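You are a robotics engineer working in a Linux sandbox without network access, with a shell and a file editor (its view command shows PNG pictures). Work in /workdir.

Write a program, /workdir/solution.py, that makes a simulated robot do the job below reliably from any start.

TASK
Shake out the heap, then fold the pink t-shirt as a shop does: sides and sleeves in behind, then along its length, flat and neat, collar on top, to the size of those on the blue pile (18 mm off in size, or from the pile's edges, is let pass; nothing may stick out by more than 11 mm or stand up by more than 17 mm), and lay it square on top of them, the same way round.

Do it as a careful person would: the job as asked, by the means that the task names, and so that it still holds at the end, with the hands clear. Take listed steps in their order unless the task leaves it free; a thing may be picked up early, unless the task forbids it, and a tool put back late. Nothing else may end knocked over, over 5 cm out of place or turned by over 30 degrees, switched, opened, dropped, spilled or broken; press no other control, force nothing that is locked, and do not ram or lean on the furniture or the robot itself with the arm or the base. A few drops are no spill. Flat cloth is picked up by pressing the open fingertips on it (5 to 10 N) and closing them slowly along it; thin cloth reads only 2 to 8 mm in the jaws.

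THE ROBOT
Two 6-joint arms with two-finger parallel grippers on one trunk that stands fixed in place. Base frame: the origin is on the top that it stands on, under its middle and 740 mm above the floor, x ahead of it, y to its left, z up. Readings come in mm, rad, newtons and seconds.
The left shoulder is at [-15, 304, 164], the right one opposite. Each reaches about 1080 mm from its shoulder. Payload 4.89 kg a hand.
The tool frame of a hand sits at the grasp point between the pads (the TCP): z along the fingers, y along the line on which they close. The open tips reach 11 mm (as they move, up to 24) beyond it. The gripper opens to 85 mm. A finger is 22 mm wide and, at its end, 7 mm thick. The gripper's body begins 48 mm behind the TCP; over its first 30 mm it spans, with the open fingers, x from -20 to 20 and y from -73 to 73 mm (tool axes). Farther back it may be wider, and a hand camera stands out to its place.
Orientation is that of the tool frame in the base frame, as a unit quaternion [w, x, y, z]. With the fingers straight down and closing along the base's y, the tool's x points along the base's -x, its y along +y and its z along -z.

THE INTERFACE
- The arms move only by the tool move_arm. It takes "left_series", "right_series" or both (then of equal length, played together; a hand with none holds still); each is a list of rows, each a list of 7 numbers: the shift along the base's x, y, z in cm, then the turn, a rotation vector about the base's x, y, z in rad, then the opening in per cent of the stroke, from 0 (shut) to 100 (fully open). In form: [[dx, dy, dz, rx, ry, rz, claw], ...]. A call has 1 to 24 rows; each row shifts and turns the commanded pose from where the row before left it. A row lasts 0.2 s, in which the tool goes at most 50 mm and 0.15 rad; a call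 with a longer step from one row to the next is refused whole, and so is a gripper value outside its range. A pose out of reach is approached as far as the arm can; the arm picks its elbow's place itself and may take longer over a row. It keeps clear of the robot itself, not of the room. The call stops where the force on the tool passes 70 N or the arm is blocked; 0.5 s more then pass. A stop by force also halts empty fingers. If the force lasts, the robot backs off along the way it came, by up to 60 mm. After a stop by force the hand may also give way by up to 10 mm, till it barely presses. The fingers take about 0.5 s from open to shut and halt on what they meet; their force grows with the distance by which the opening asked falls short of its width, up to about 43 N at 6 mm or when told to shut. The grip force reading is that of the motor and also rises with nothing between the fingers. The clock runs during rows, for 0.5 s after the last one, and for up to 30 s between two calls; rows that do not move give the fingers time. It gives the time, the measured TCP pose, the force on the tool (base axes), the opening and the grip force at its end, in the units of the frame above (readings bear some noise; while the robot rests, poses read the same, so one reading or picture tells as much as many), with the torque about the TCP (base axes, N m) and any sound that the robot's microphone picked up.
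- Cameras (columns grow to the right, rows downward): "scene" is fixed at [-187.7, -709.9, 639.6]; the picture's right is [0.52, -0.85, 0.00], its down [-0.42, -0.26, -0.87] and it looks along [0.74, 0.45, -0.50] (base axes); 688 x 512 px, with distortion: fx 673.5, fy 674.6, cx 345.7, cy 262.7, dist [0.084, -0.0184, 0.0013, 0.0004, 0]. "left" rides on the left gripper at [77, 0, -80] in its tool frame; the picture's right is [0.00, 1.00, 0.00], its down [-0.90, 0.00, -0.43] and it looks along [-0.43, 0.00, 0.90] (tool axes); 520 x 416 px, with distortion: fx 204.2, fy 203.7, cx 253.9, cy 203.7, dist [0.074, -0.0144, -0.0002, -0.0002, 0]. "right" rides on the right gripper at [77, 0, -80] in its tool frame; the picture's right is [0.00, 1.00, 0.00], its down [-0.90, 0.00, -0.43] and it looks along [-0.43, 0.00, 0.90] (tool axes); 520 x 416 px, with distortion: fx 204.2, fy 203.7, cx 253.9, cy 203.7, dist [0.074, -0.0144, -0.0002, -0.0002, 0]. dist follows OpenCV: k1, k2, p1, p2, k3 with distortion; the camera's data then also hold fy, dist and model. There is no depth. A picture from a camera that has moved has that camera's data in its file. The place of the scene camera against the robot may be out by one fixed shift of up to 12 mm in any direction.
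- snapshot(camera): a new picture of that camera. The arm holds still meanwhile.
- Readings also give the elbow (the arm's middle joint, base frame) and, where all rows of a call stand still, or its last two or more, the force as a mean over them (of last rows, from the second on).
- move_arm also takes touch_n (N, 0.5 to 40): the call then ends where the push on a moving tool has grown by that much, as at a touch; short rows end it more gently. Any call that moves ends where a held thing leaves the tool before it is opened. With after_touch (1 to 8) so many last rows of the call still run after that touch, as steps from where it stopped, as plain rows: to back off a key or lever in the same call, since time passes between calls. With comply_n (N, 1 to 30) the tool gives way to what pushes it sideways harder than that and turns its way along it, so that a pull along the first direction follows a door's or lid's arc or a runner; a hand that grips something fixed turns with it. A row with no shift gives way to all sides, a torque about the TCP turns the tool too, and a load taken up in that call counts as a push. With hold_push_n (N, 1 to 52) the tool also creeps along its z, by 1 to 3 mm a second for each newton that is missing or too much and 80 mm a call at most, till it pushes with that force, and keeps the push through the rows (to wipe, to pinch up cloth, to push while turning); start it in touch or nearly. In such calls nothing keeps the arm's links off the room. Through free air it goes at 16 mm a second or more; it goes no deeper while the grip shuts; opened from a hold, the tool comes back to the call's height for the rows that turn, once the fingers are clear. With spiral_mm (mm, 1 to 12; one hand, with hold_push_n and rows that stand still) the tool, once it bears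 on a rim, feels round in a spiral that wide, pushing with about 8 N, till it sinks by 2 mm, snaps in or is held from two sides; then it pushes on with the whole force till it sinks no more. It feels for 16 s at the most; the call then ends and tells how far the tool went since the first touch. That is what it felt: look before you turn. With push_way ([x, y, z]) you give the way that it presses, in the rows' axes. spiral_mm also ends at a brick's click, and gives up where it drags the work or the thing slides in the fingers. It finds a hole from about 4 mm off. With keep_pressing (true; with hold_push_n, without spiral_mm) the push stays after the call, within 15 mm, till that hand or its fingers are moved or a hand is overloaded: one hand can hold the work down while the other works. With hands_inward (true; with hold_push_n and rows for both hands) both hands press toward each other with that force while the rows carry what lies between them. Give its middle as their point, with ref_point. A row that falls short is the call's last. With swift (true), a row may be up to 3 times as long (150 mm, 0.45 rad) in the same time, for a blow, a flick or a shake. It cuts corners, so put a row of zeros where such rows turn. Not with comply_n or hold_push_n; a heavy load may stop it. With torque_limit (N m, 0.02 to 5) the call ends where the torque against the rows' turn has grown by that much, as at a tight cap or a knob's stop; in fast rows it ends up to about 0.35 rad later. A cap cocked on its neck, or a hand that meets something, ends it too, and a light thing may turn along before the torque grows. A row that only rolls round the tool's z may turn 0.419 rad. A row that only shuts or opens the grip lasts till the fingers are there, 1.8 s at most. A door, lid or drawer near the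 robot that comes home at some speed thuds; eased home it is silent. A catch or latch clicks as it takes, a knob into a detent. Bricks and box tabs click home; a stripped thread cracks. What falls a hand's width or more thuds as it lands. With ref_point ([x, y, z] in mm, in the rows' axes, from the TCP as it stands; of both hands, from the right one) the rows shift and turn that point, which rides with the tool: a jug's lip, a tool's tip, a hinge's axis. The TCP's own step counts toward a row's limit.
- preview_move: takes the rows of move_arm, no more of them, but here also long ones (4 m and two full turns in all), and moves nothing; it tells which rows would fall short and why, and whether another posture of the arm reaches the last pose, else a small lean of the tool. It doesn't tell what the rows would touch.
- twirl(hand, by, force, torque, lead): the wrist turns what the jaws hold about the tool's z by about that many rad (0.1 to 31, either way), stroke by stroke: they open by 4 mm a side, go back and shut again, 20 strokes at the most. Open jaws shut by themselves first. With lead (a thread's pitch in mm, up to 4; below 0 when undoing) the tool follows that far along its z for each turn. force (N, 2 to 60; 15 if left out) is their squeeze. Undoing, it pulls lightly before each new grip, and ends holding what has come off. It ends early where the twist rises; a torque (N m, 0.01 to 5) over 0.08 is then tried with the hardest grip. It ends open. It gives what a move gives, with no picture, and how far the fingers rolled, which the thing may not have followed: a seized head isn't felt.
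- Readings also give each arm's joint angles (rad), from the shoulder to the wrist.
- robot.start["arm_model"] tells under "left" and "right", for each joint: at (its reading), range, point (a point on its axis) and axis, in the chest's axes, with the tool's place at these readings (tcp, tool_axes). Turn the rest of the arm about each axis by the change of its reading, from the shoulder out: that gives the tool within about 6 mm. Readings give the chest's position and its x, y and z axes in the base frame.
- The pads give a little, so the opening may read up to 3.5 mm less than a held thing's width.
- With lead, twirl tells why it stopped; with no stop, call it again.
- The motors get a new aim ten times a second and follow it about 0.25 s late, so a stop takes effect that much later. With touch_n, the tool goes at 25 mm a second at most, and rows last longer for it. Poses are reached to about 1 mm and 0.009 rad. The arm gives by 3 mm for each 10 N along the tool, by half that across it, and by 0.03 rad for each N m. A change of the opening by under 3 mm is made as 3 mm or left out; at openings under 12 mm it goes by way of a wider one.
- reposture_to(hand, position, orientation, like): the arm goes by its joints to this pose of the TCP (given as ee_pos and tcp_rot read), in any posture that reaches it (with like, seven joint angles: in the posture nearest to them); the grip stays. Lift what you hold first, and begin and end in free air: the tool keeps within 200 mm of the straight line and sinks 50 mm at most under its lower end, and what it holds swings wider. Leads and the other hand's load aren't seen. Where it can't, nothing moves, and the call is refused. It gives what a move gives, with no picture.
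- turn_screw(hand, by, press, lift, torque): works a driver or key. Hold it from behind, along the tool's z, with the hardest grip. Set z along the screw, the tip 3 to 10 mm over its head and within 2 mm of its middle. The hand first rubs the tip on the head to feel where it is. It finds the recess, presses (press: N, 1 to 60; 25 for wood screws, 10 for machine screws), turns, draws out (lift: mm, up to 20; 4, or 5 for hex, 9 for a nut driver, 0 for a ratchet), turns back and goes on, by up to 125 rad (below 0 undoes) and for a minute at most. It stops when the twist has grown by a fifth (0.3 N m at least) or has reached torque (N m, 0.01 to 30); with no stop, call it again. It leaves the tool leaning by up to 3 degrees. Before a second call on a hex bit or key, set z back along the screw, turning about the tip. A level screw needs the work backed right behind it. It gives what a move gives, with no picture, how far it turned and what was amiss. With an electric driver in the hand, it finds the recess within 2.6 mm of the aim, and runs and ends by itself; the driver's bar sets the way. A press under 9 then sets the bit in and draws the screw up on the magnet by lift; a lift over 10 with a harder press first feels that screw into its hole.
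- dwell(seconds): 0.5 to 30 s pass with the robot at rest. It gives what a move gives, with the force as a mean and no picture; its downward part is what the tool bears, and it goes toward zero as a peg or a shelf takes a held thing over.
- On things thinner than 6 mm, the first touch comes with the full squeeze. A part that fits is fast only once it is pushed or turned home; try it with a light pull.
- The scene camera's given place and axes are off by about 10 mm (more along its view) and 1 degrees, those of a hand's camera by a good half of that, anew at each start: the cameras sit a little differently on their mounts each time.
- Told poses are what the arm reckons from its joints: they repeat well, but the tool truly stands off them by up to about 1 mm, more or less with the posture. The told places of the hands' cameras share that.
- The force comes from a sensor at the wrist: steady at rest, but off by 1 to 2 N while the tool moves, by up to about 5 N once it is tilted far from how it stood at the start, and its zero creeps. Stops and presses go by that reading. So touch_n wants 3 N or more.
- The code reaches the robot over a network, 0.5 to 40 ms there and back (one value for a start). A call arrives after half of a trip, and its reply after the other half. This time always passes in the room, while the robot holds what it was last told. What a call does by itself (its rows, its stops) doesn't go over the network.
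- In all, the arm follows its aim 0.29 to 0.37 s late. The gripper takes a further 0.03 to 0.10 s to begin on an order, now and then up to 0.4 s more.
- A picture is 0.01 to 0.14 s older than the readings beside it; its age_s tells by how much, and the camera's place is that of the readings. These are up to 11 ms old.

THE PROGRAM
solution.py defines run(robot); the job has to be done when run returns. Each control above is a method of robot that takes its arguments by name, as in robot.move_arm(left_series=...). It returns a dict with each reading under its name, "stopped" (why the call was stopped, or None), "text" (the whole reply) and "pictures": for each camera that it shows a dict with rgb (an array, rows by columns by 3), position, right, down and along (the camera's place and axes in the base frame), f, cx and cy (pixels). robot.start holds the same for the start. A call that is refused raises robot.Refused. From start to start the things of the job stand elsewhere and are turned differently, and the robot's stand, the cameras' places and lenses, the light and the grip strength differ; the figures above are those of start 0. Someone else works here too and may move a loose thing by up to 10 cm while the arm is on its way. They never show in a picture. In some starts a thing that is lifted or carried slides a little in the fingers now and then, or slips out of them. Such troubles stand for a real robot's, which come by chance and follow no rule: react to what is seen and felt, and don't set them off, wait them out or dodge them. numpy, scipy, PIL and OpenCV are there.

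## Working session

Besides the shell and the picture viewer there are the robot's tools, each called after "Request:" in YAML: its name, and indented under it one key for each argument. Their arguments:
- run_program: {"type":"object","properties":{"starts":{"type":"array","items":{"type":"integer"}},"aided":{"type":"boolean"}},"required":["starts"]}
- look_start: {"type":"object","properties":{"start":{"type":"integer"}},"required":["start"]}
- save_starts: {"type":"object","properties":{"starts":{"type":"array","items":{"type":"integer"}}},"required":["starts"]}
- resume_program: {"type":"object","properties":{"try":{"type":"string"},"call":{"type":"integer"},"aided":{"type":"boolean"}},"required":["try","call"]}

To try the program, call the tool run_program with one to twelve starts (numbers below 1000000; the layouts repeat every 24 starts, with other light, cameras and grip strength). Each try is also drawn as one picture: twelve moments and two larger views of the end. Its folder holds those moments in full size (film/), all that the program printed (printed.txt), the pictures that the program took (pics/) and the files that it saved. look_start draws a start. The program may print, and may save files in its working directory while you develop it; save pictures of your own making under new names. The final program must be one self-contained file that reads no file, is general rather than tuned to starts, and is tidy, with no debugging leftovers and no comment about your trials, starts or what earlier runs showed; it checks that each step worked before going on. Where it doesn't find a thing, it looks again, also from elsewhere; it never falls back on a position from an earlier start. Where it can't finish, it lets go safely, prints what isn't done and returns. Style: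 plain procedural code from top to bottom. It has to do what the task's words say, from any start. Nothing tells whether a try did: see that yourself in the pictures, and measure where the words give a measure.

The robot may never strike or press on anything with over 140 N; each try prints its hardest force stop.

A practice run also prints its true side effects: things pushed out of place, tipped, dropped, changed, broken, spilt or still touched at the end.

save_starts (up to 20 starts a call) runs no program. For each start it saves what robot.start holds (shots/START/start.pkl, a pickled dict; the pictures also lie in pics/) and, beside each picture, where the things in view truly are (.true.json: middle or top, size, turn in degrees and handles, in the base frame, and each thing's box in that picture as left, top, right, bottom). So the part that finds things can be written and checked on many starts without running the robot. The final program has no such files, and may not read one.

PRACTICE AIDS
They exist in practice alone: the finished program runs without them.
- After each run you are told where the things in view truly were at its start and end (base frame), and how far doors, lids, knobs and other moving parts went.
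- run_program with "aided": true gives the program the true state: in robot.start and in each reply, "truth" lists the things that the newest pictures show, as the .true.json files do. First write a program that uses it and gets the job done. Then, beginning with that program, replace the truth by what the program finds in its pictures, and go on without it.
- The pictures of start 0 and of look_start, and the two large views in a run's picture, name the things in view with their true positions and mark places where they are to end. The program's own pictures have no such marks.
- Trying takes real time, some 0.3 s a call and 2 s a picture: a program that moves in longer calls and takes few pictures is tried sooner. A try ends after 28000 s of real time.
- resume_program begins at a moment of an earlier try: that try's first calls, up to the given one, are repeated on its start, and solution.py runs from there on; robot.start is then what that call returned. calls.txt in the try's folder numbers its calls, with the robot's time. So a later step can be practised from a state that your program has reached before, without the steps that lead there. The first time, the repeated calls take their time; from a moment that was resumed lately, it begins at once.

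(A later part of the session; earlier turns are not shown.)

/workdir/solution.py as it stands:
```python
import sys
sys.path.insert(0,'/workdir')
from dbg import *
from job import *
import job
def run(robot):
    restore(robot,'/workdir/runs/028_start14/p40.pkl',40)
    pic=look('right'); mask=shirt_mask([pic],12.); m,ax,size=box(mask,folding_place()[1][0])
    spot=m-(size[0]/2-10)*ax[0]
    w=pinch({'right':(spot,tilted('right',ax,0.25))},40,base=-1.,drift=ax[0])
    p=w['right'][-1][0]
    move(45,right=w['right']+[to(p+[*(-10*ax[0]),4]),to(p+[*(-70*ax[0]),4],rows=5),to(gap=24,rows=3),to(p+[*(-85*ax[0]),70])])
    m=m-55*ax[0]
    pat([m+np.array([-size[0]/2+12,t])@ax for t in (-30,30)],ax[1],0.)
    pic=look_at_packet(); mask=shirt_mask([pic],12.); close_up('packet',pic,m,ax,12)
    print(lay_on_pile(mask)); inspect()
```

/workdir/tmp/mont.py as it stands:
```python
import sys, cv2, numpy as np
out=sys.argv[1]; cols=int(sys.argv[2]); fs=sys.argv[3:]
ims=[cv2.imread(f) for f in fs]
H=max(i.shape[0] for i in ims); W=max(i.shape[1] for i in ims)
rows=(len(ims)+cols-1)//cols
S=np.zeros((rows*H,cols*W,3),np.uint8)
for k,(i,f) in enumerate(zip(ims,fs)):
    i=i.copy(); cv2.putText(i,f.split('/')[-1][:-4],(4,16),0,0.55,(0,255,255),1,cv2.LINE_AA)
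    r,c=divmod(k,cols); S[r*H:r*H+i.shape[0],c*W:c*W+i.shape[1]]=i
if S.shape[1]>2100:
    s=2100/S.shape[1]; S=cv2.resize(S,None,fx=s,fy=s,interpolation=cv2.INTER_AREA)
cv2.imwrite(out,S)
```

Request:
resume_program:
  try: "028_start14"
  call: 97
  aided: true

```text
start 14: the program ran to its end; ended at 254 s after 26 calls; force stops 0; side effects: none; picture: runs/034_start14/film.png
truly, at the start (base frame, mm): pink t-shirt middle [416.0, -316.0, 35.0], its own corners (two of the hem, then the upper outer ends) [[335.0, -315.0, 2.0], [410.0, -294.0, 1.0], [436.0, -414.0, 1.0], [352.0, -246.0, 3.0]], the middle of its top edge [510.0, -365.0, 2.0], 17% lying open; folded blue t-shirt middle [212.0, 79.0, 31.0], turned -80.0 degrees; folded blue t-shirt middle [223.0, 92.0, 10.0], turned -82.0 degrees
truly, at the end (base frame, mm): pink t-shirt middle [197.0, 87.0, 53.0], its own corners (two of the hem, then the upper outer ends) [[301.0, 170.0, 59.0], [318.0, 66.0, 50.0], [204.0, 147.0, 56.0], [212.0, 55.0, 49.0]], the middle of its top edge [312.0, 106.0, 54.0], 28% lying open; folded blue t-shirt middle [205.0, 89.0, 31.0], turned -77.0 degrees; folded blue t-shirt middle [223.0, 93.0, 10.0], turned -82.0 degrees
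pile (array([206.3,  87.7]), array([1. , 0.2]), np.float64(1.0), array([ 0.1, -0. ,  0. , -0. ], dtype=float32))
edges [np.float64(236.62755801195252), np.float64(239.10971154485742)] hang 196.62755801195252
lay leans 0 0
True
result [-0.6  0.2] [238.2 215.2] -0.3 top 77.0
```

```bash
cd /workdir/runs/034_start14; python3 ../../tmp/mont.py ../../tmp/m.png 4 c*packet.png c*result.png c*side.png s*hang.png ; grep -v TRUTH log.txt | cut -c1-200 | tail -14; tail -n +97 calls.txt | tr '\n' ';'
```

```text
[61s t=220.8] L[296  89 300] F[ 0.6 -0.3  1.4] w85.2 g0.0 R[ 356 -298   71] F[ 0.1 -1.1 -0.2] w36.4 g0.1 
[64s t=222.9] L[295  90 300] F[ 1.  -0.3  1.4] w85.2 g0.0 R[ 333 -161  330] F[ 0.4 -1.2 -0.4] w85.2 g0.1 
[69s t=225.8] L[352 -29 192] F[ 0.9  0.3 -0.3] w46.4 g0.1 R[ 195 -146  191] F[ 0.9 -0.1 -0.6] w46.4 g0.1 
[71s t=227.1] L[352 -70  54] F[0.3 0.9 0. ] w46.4 g0.0 R[ 195 -107   54] F[ 0.2 -0.4  0.1] w46.4 g0.1 
[77s t=228.2] L[352 -70  30] F[0.7 0.  2.1] w46.4 g0.1 R[ 195 -106   30] F[0.3 0.2 3.7] w46.8 g0.3 
[118s t=231.1] L[357 -92  28] F[-1.5  1.1 15. ] w9.2 g27.2 R[ 200 -126   28] F[ 0.   2.4 15.2] w10.0 g24.9 
[138s t=232.6] L[ 366 -131  117] F[ 0.5  0.5 -0.4] w6.8 g21.0 R[ 209 -167  117] F[ 1.   0.2 -1.6] w7.6 g17.9 
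[160s t=234.4] L[ 394 -257  259] F[ 0.6  0.1 -0.5] w6.8 g21.1 R[ 237 -294  260] F[ 0.8 -0.3 -1.5] w7.6 g19.3 
[213s t=239.1] L[373 210 290] F[ 0.7 -0.7 -0.3] w6.8 g20.0 R[409  51 290] F[ 0.2 -0.4 -0.5] w7.2 g17.7 
[277s t=244.6] L[268 186  87] F[ 0.4 -0.7  2.5] w6.4 g20.0 R[305  26  88] F[ 0.8 -1.4 -0.1] w7.2 g17.1 
[289s t=245.5] L[281 188  77] F[-0.1 -1.4  4.1] w6.8 g20.0 R[318  29  77] F[ 0.1 -1.   1. ] w7.2 g17.2 
[324s t=248.6] L[349 204 167] F[ 0.9 -0.1  2. ] w25.6 g0.0 R[386  45 167] F[ 0.7 -1.6 -0.6] w26.4 g0.0 
[327s t=251.4] L[329 780 380] F[ 0.2 -0.6  0.3] w85.2 g0.1 R[317  68 330] F[ 0.5 -1.7 -0.2] w85.2 g0.0 
[332s t=254.2] L[330 780 380] F[ 0.6 -0.1  0.3] w85.2 g0.1 R[ 376 -242  131] F[-0.3 -1.5  0.9] w85.2 g0.0 
97 207.3 s snapshot;98 208.3 s dwell;99 208.3 s snapshot;100 209.8 s move_arm;101 210.9 s move_arm;102 215.8 s move_arm;103 220.8 s move_arm;104 222.9 s move_arm;105 222.9 s snapshot;106 223.0 s snapshot;107 225.8 s move_arm;108 227.1 s move_arm;109 228.2 s move_arm;110 231.1 s move_arm;111 232.6 s move_arm;112 232.6 s snapshot;113 232.7 s snapshot;114 234.4 s move_arm;115 239.1 s move_arm;116 239.1 s preview_move;117 244.6 s move_arm;118 245.5 s move_arm;119 248.6 s move_arm;120 251.4 s move_arm;121 251.4 s snapshot;122 254.2 s move_arm;123 254.2 s snapshot;
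```

View /workdir/tmp/m.png

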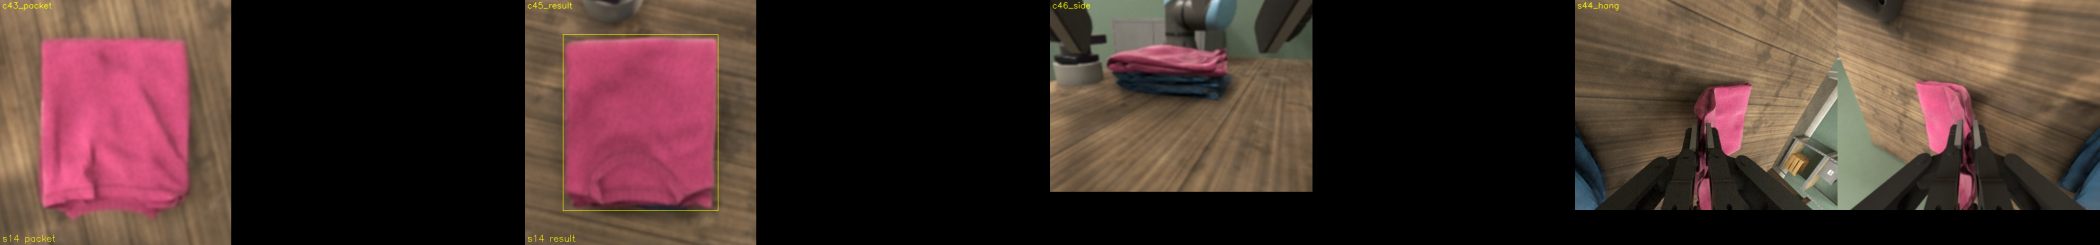

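```bash
cd /workdir/runs/034_start14; python3 - <<'E'
import cv2,numpy as np
a=[cv2.imread(f) for f in ['c43_packet.png','c45_result.png','c46_side.png']]
a=[cv2.resize(x,(int(x.shape[1]*600/x.shape[0]),600),interpolation=cv2.INTER_CUBIC) for x in a]
cv2.imwrite('../../tmp/m.png',np.hstack(a))
E
```

```text
(no output)
```

View /workdir/tmp/m.png

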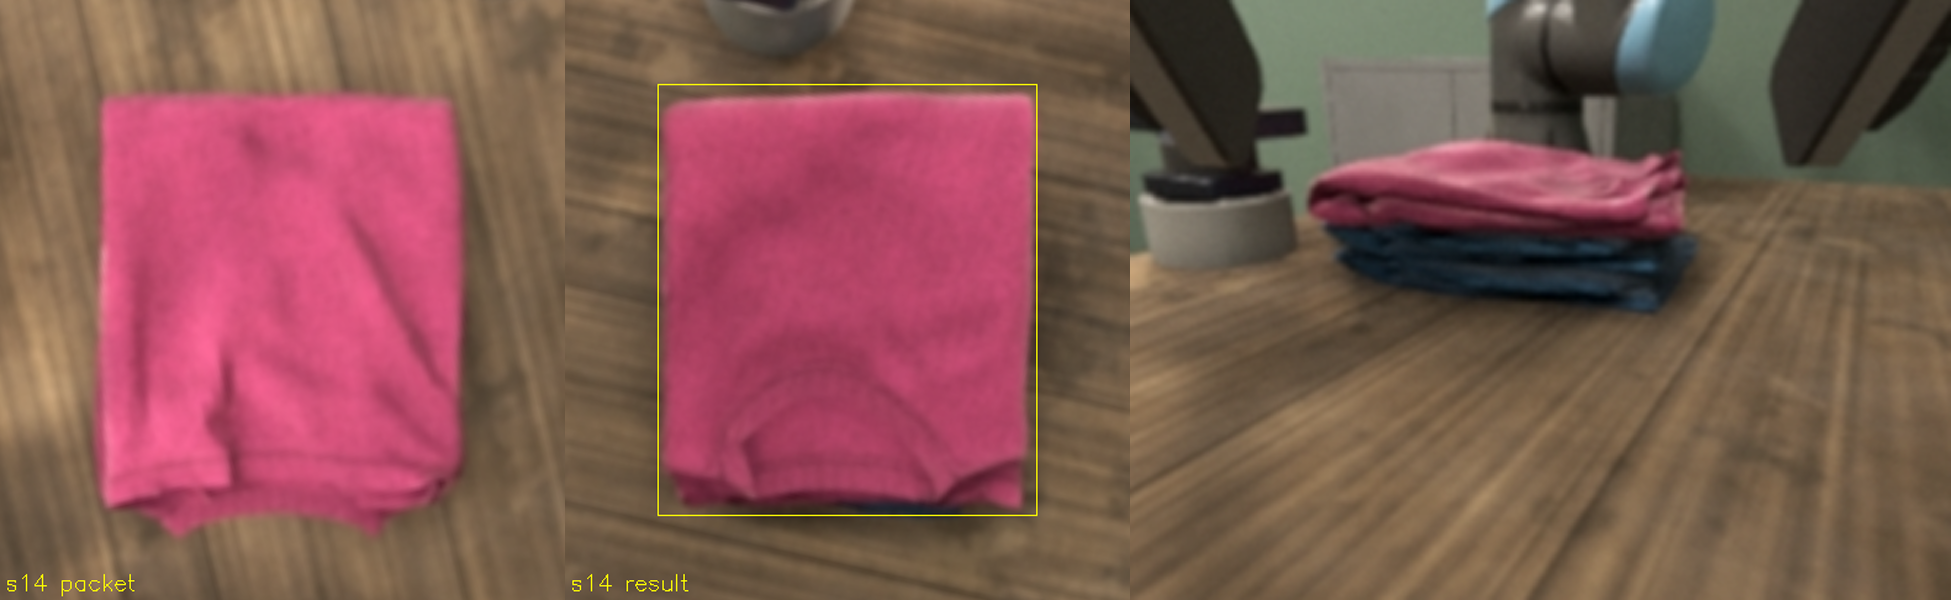

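```bash
cd /workdir; ls; wc -l core.py job.py dbg.py solution.py; cat core.py
```

```text
__pycache__
core.py
dbg.py
dev.py
job.py
pics
runs
shots
solution.py
start0
steps.py
tmp
  406 core.py
  390 job.py
   71 dbg.py
   16 solution.py
  883 total
import re

import cv2
import numpy as np
from scipy.optimize import least_squares
from scipy.spatial.transform import Rotation as Rot

HANDS = ("left", "right")
SIDE = {"left": 1, "right": -1}
OTHER = {"left": "right", "right": "left"}
BASE = {"left": np.array([60., 420.]), "right": np.array([60., -420.])}
QUARTER = np.pi / 2
CELL = 2.
ORIGIN = np.array([-140., -660.])
GRID = np.stack(np.meshgrid(np.arange(ORIGIN[0], 760, CELL), np.arange(ORIGIN[1], 680, CELL), indexing="ij"), -1)

state = {}


def note(*args):
    pass


def show(*args, **options):
    pass


def unit(v):
    return np.asarray(v, float) / max(np.linalg.norm(v), 1e-9)


def down(yaw=0., pitch=0.):
    return Rot.from_euler("ZY", [yaw, pitch]) * Rot.from_rotvec([0, np.pi, 0])


def lean(rot, toward):
    """Tips the tool so that its fingers point toward [x, y], by that vector's length in rad."""
    return Rot.from_rotvec([toward[1], -toward[0], 0]) * rot


def inward(hand, pitch=0.):
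    return down(-SIDE[hand] * QUARTER, pitch)


def measured(hand):
    w, x, y, z = state["reply"][hand + "_tcp_rot"]
    return np.array(state["reply"][hand + "_ee_pos"], float), Rot.from_quat([x, y, z, w])


def place(hand):
    return state["aim"][hand][0].copy()


def to(point=None, rot=None, gap=None, rows=1):
    return point, rot, gap, rows


def tip(gap):
    """How far the fingertips reach beyond the TCP at this opening."""
    return np.sqrt(57.15 ** 2 - (gap / 2 - 6) ** 2) - 33.65


def into_wall(hand, point, rot, gap):
    """How far the hand and the forearm's end, taken as a few balls with a margin, would reach into the wall."""
    balls = [([0, side * (gap / 2 + 3), tip(gap) - 12], 13) for side in (1, -1)]
    balls += [([0, side * (44 + gap / 8), -62], 22) for side in (1, -1)]
    balls += [([80, 0, -88], 27), ([-55, 0, -150], 25), ([0, 0, -242], 62)]
    wrist = point - rot.apply([0, 0, 242])
    dx, dy = wrist[:2] - BASE[hand]
    swing = np.arctan2(SIDE[hand] * dy, dx) + np.arcsin(134 / max(np.hypot(dx, dy), 134))
    forearm = wrist[0] - 127 * np.sin(swing) - 100 * np.cos(swing) + 70
    return max(forearm, *(point[0] + rot.apply(centre)[0] + radius for centre, radius in balls)) + 6 - state["wall"]


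def eased(hand, point, rot, gap):
    """Leans the tool about its fingertips as far as the wall and the arm's own base call for."""
    for _ in range(18):
        tcp = point - rot.apply([0, 0, tip(gap)])
        wrist = (tcp - rot.apply([0, 0, 242]))[:2] - BASE[hand]
        if into_wall(hand, tcp, rot, gap) > 0:
            rot = lean(rot, [0.04, 0])
        elif np.linalg.norm(wrist) < 272:
            rot = lean(rot, -0.04 * unit(wrist))
    return rot


def tips(hand, xy, z, rot, gap=None, rows=1):
    """A waypoint that is given by the place of the shut fingertips."""
    point = np.array([*xy, z])
    rot = eased(hand, point, rot, gap or 0.)
    return to(point - rot.apply([0, 0, tip(0)]), rot, gap, rows)


def plan(ways, step):
    ways = {hand: way if isinstance(way, list) else [way] for hand, way in ways.items()}
    poses = {hand: [(*state["aim"][hand], state["gap"][hand])] for hand in ways}
    for k in range(max(map(len, ways.values()))):
        legs, count = {}, 1
        for hand, way in ways.items():
            p0, r0, g0 = poses[hand][-1]
            p, r, g, rows = way[k] if k < len(way) else to()
            shift = np.zeros(3) if p is None else np.array(p, float) - p0
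            twist = (r0 * inward(hand).inv()).as_rotvec()
            turn = np.zeros(3) if r is None else (r * inward(hand).inv()).as_rotvec() - twist
            legs[hand] = p0, twist, shift, turn, g0 if g is None else g
            count = max(count, rows, np.linalg.norm(shift) / step, np.linalg.norm(turn) / (0.0029 * max(step, 48)))
        count = int(np.ceil(count))
        for hand, (p0, twist, shift, turn, gap) in legs.items():
            poses[hand] += [(p0 + shift * i / count, Rot.from_rotvec(twist + turn * i / count) * inward(hand), gap)
                            for i in range(1, count + 1)]
    return {hand: [(p - [max(into_wall(hand, p, r, gap), 0), 0, 0], r, gap) for p, r, gap in path[1:]]
            for hand, path in poses.items()}


def rows_for(hand, path):
    rows, (p0, r0) = [], state["aim"][hand]
    for p, r, gap in path:
        if np.linalg.norm(p - p0) < 0.05:
            p = p + [0, 0, 0.1]
        rows.append([*((p - p0) / 10).tolist(), *(r * r0.inv()).as_rotvec().tolist(), float(np.clip(gap / 0.85, 0, 100))])
        p0, r0 = p, r
    return rows, (p0, r0)


def move(step=45., touch=None, **ways):
    paths = plan(ways, step)
    options = {"touch_n": touch} if touch else {}
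    while any(paths.values()):
        series, ends = {}, {}
        for hand, path in paths.items():
            series[hand + "_series"], ends[hand] = rows_for(hand, path[:24])
        rows = np.array(list(series.values()))
        swift = np.linalg.norm(rows[..., :3], axis=2).max() > 4.95 or np.linalg.norm(rows[..., 3:6], axis=2).max() > 0.148
        reply = state["reply"] = state["robot"].move_arm(**series, **options, swift=bool(swift))
        note(reply)
        row = re.search(r"stopped in row (\d+)", reply["text"])
        done = min(int(row.group(1)) if row else 24, rows.shape[1])
        state["gap"].update({hand: path[done - 1][2] for hand, path in paths.items()})
        if reply["stopped"] or "out of reach" in reply["text"]:
            state["aim"] = {hand: measured(hand) for hand in HANDS}
            if "near the other arm" in reply["text"] and step > 8:
                step = min(step / 2, 20)
            elif "left the tool" not in reply["text"]:
                return False
            rest = {hand: [to(*pose) for pose in path[done - 1:]] for hand, path in paths.items()}
            paths = plan(rest, step * 1.05)
        else:
            state["aim"].update(ends)
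            paths = {hand: path[24:] for hand, path in paths.items()}
    return True


def in_reach(**ways):
    series = {hand + "_series": rows_for(hand, path[:24])[0] for hand, path in plan(ways, 150.).items()}
    return "every row is in reach" in state["robot"].preview_move(**series)["text"]


def pinch(spots, gap=50., base=0., push=7., drift=None):
    """Presses the open fingertips on the cloth; gives the waypoints that shut them along it, or None."""
    rots = {hand: eased(hand, np.array([*xy, base]), rot, gap) for hand, (xy, rot) in spots.items()}

    def tcp(hand, z, width):
        slant, across = rots[hand].apply([[0, 0, 1], [0, 1, 0]])
        rise = 11 * abs(rots[hand].apply([1, 0, 0])[2]) + (width / 2 + 4) * abs(across[2])
        xy = spots[hand][0] + (0 if drift is None else drift * (gap - width) / 2)
        return np.array([*xy, z + rise]) - slant * tip(width)

    if not move(90, **{hand: [to(tcp(hand, base + 70, gap), rots[hand], gap), to(tcp(hand, base + 26, gap))]
                       for hand in spots}):
        return None
    zero = {hand: state["reply"][hand + "_contact_force"][2] for hand in spots}
    if not move(**{hand: to(tcp(hand, base + 1, gap), rows=2) for hand in spots}):
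        return None
    ways, gaps = {}, gap * np.array([1, 0.75, 0.5, 0.25, 0, 0, 0])
    for hand in spots:
        felt = state["reply"][hand + "_contact_force"][2] - zero[hand]
        z = base + 1 + (np.clip((felt - push) / 3.3, -4.5, 12) if felt > 1.2 or base else 0)
        ways[hand] = [to(tcp(hand, z, gaps[i + 1]) + [0, 0, 0.6 * (i % 2)], gap=gaps[i]) for i in range(6)]
    return ways


def holds(*hands):
    return all(state["reply"][hand + "_width"] > 0.8 for hand in hands)


def look(hand):
    pic = state["robot"].snapshot(camera=hand)["pictures"][hand]
    pic["hand"] = hand
    return pic


def camera(pic, mount=None):
    mount = state["mount"][pic["hand"]] if mount is None else mount
    axes = np.array([pic["right"], pic["down"], pic["along"]])
    return pic["position"] + mount[:3] @ axes, Rot.from_rotvec(mount[3:]).as_matrix() @ axes


def from_above(pic, image, z=0., grid=GRID):
    origin, axes = camera(pic)
    q = (np.dstack([grid, np.full(grid.shape[:2], z)]) - origin) @ axes.T
    x, y = (q[..., i] / np.maximum(q[..., 2], 1e-3) for i in (0, 1))
    k1, k2, p1, p2, k3 = pic["dist"]
    r2 = np.minimum(x * x + y * y, 3.5)
    bend = 1 + k1 * r2 + k2 * r2 ** 2 + k3 * r2 ** 3
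    u = pic["f"] * (x * bend + 2 * p1 * x * y + p2 * (r2 + 2 * x * x)) + pic["cx"]
    v = pic["fy"] * (y * bend + p1 * (r2 + 2 * y * y) + 2 * p2 * x * y) + pic["cy"]
    return cv2.remap(image, np.float32(u), np.float32(v), cv2.INTER_LINEAR)


def colours(pic):
    r, g, b = cv2.split(cv2.GaussianBlur(np.float32(pic["rgb"]), (0, 0), 0.7))
    total = r + g + b + 30
    return {"pink": (r + b - 2 * g) / total, "blue": (b - r) / total, "warm": (r - g) / total}


def table_detail(pic):
    hue = colours(pic)
    bare = np.float32((hue["pink"] < 0.1) & (hue["blue"] < 0.05))
    bare[int(pic["cy"]) + 25:] = 0
    grey = np.log(from_above(pic, np.float32(pic["rgb"]).sum(2)) + 30)
    usable = cv2.erode(np.uint8(from_above(pic, bare) > 0.99), np.ones((49, 49), np.uint8)) > 0
    return cv2.GaussianBlur(grey, (0, 0), 1.2) - cv2.GaussianBlur(grey, (0, 0), 5), usable


def same_spots(first, second, half=20, search=16):
    (a, usable_a), (b, usable_b), far, found = first, second, half + search, []
    for r in range(90, a.shape[0] - far, 24):
        for c in range(far, a.shape[1] - far, 24):
            if not (usable_a[r, c] and usable_b[r, c]):
                continue
            score = cv2.matchTemplate(b[r - far:r + far + 1, c - far:c + far + 1],
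                                      a[r - half:r + half + 1, c - half:c + half + 1], cv2.TM_CCOEFF_NORMED)
            u, v = np.unravel_index(score.argmax(), score.shape)
            if score[u, v] < 0.7 or min(u, v) < 1 or max(u, v) >= 2 * search:
                continue
            s = score[u - 1:u + 2, v - 1:v + 2].astype(float)
            mixed = (s[2, 2] + s[0, 0] - s[0, 2] - s[2, 0]) / 4
            curve = np.array([[s[2, 1] + s[0, 1] - 2 * s[1, 1], mixed], [mixed, s[1, 2] + s[1, 0] - 2 * s[1, 1]]])
            if np.linalg.eigvalsh(curve).max() < -0.01:
                shift = np.array([u, v]) - search - np.linalg.solve(curve, [s[2, 1] - s[0, 1], s[1, 2] - s[1, 0]]) / 2
                found.append([[*GRID[r, c], 0], [*(GRID[r, c] + shift * CELL), 0]])
    return np.reshape(found, (-1, 2, 3))


def calibrate(pics):
    details, pairs = [table_detail(pic) for pic in pics], []
    for i in range(len(pics)):
        for j in range(i):
            spots = same_spots(details[i], details[j])
            pairs.append([(pic, (spots[:, k] - camera(pic)[0]) @ camera(pic)[1].T)
                          for k, pic in enumerate((pics[i], pics[j]))])

    def mounts(x):
        return dict(zip(HANDS, x.reshape(2, 6) * [5, 5, 5, 0.01, 0.01, 0.01]))

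    def errors(x):
        out = [0.7 * x]
        for pair in pairs:
            hits = []
            for pic, rays in pair:
                origin, axes = camera(pic, mounts(x)[pic["hand"]])
                rays = rays @ axes
                hits.append(origin[:2] - rays[:, :2] * origin[2] / rays[:, 2:])
            out.append((hits[0] - hits[1]).ravel())
        return np.concatenate(out)

    rough = least_squares(errors, np.zeros(12), loss="soft_l1").x
    fit = least_squares(errors, rough, loss="cauchy")
    state["mount"] = mounts(fit.x)
    return len(fit.fun), np.median(np.abs(fit.fun))


def find_wall(pics):
    steps = 0
    for pic in pics:
        hue = colours(pic)
        warm = cv2.GaussianBlur(from_above(pic, hue["warm"]), (0, 0), 1.5)
        seen = cv2.erode(np.uint8(from_above(pic, np.float32(hue["pink"] < 0.1)) > 0.99), np.ones((15, 15), np.uint8))
        steps = steps + np.clip(np.roll(warm, 3, 0) - np.roll(warm, -3, 0), -0.05, 0.05) * seen
    score = np.convolve(steps[:, np.abs(GRID[0, :, 1]) < 450].mean(1), np.ones(5), "same")
    xs = GRID[:, 0, 0]
    return xs[np.argmax(score * (xs > 420))]


def shirt_mask(pics, z=4.):
    mask = np.any([from_above(pic, colours(pic)["pink"], z) > 0.15 for pic in pics], 0)
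    mask = cv2.morphologyEx(np.uint8(mask), cv2.MORPH_OPEN, np.ones((3, 3), np.uint8))
    count, labels, stats, _ = cv2.connectedComponentsWithStats(mask)
    if count < 2:
        return mask > 0
    return labels == 1 + np.argmax(stats[1:, cv2.CC_STAT_AREA])


def outline(mask):
    contours, _ = cv2.findContours(np.uint8(mask), cv2.RETR_EXTERNAL, cv2.CHAIN_APPROX_NONE)
    return max(contours, key=len)[:, 0, ::-1] * CELL + ORIGIN


HALF_SHIRT = np.array([[0, 0], [0, 174], [285, 174], [272, 212], [356, 266], [428, 149], [470, 56], [452, 0]], float)


def sample(image, points):
    cells = np.float32((points - ORIGIN) / CELL).reshape(-1, points.shape[-2], 2)
    return cv2.remap(image, cells[..., 1], cells[..., 0], cv2.INTER_LINEAR).reshape(points.shape[:-1])


def depth_inside(mask):
    inside, outside = (cv2.distanceTransform(np.uint8(m), cv2.DIST_L2, 5) for m in (mask, ~mask))
    return CELL * np.where(mask, inside - 0.5, 0.5 - outside).astype(np.float32)


def rim(corners, spacing=12.):
    points, normals = [], []
    for a, b in zip(corners[:-1], corners[1:]):
        count = max(1, round(np.linalg.norm(b - a) / spacing))
        points += [a + (b - a) * (i + 0.5) / count for i in range(count)]
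        normals += [unit([a[1] - b[1], b[0] - a[0]])] * count
    return np.array(points), np.array(normals)


def axes_at(angle, side):
    c, s = np.cos(angle), np.sin(angle)
    return np.array([[c, s], [-s * side, c * side]])


def begin(robot):
    state.update(robot=robot, reply=robot.dwell(seconds=0.5), wall=np.inf, mount={hand: np.zeros(6) for hand in HANDS})
    state["aim"] = {hand: measured(hand) for hand in HANDS}
    state["gap"] = {hand: 85. if state["reply"][hand + "_width"] > 18 else 0. for hand in HANDS}


def survey():
    pics = []
    for left, right in (
            (to([400, 330, 420], inward("left", 0.2), 85), to([400, -180, 540], down(0, 0.25), 85)),
            (to([400, 180, 540], down(0, 0.25)), to([400, -330, 420], inward("right", 0.2))),
            (to([290, 170, 260], down(0, 0.4)), to([400, -220, 260], down(-0.6, 0.1))),
            (to([400, 150, 240], down(0.6, 0.1)), to([380, -330, 330], down(0, 0.44)))):
        move(110, left=[left, to()], right=[right, to()])
        pics += [look(hand) for hand in HANDS]
    print("calibration", calibrate(pics))
    state["wall"] = find_wall(pics)
    return pics


def largest(mask):
    mask = cv2.morphologyEx(np.uint8(mask), cv2.MORPH_OPEN, np.ones((3, 3), np.uint8))
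    count, labels, stats, _ = cv2.connectedComponentsWithStats(mask)
    return labels == 1 + np.argmax(stats[1:, cv2.CC_STAT_AREA]) if count > 1 else mask > 0


def match(mask, corners, middle, frames, reach=(120, 80)):
    """Fits a part of an outline to the mask; gives its origin, its axes and the share of it that fits."""
    depth = depth_inside(mask)
    soft = np.clip(depth / 10, -1, 1)
    points, normals = rim(np.asarray(corners, float))
    shifts = np.stack(np.meshgrid(*(np.arange(-r, r + 1, 8.) for r in reach)), -1).reshape(-1, 1, 2)
    centre, best = GRID[mask].mean(0), (-np.inf,)
    for angle, side in frames:
        axes = axes_at(angle, side)
        origins = centre - middle @ axes + shifts
        score = (sample(soft, origins + (points - 8 * normals) @ axes)
                 - sample(soft, origins + (points + 8 * normals) @ axes)).mean(1)
        if score.max() > best[0]:
            best = score.max(), side, np.array([*origins[score.argmax(), 0], angle * 300])

    def misses(x):
        return sample(depth, x[:2] + points @ axes_at(x[2] / 300, best[1])).astype(float)

    fit = least_squares(misses, best[2], lambda x: np.transpose([(misses(x + d) - misses(x - d)) / 2 for d in np.eye(3)]),
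                        loss="cauchy", f_scale=4)
    return fit.x[:2], axes_at(fit.x[2] / 300, best[1]), np.mean(np.abs(fit.fun) < 8)


def ring_darkness(pic, centre, axes, z, arc=(-1.2, 1.2)):
    """How much darker than the cloth round it the front neckband is, looked for near this centre."""
    grey = np.log(np.float32(pic["rgb"]).sum(2) + 10)
    turns = np.linspace(*arc, 25)
    ways = np.column_stack([-np.cos(turns), np.sin(turns)])
    best = -1.
    for s in range(-12, 13, 3):
        for t in range(-12, 13, 3):
            rings = centre + ([s, t] + np.array([44., 56, 58, 60, 71])[:, None, None] * ways) @ axes
            shade = from_above(pic, grey, z, rings)
            best = max(best, np.median(np.minimum(shade[0], shade[4]) - shade[1:4].mean(0)))
    return best


PILE_HALF = np.array([[-117, 0], [-113, 94], [-40, 104], [77, 106], [92, 100], [115, 92], [117, 0]], float)


def find_pile(pic):
    mask = largest(from_above(pic, colours(pic)["blue"], 28.) > 0.08)
    if mask.sum() * CELL ** 2 < 25000:
        return None
    shape = np.vstack([PILE_HALF, PILE_HALF[-2::-1] * [1, -1]])
    fits = [match(mask, shape, np.zeros(2), [(quarter * QUARTER + a, 1) for a in np.arange(-0.8, 0.81, 0.08)], (32, 32))
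            for quarter in range(4)]
    rings = [ring_darkness(pic, centre + 100 * axes[0], axes, 38.) for centre, axes, share in fits]
    return (*fits[np.argmax(rings)], rings)


def fit_far_half(mask):
    """Fits the half of the shirt that lies toward the wall: s runs from hem to collar, t to the wall."""
    frames = [(-side * QUARTER + a, side) for side in (1, -1) for a in np.arange(-0.6, 0.71, 0.05)]
    return match(mask, np.vstack([[0, 50], HALF_SHIRT[1:-1]]), np.array([240., 0]), frames)
```

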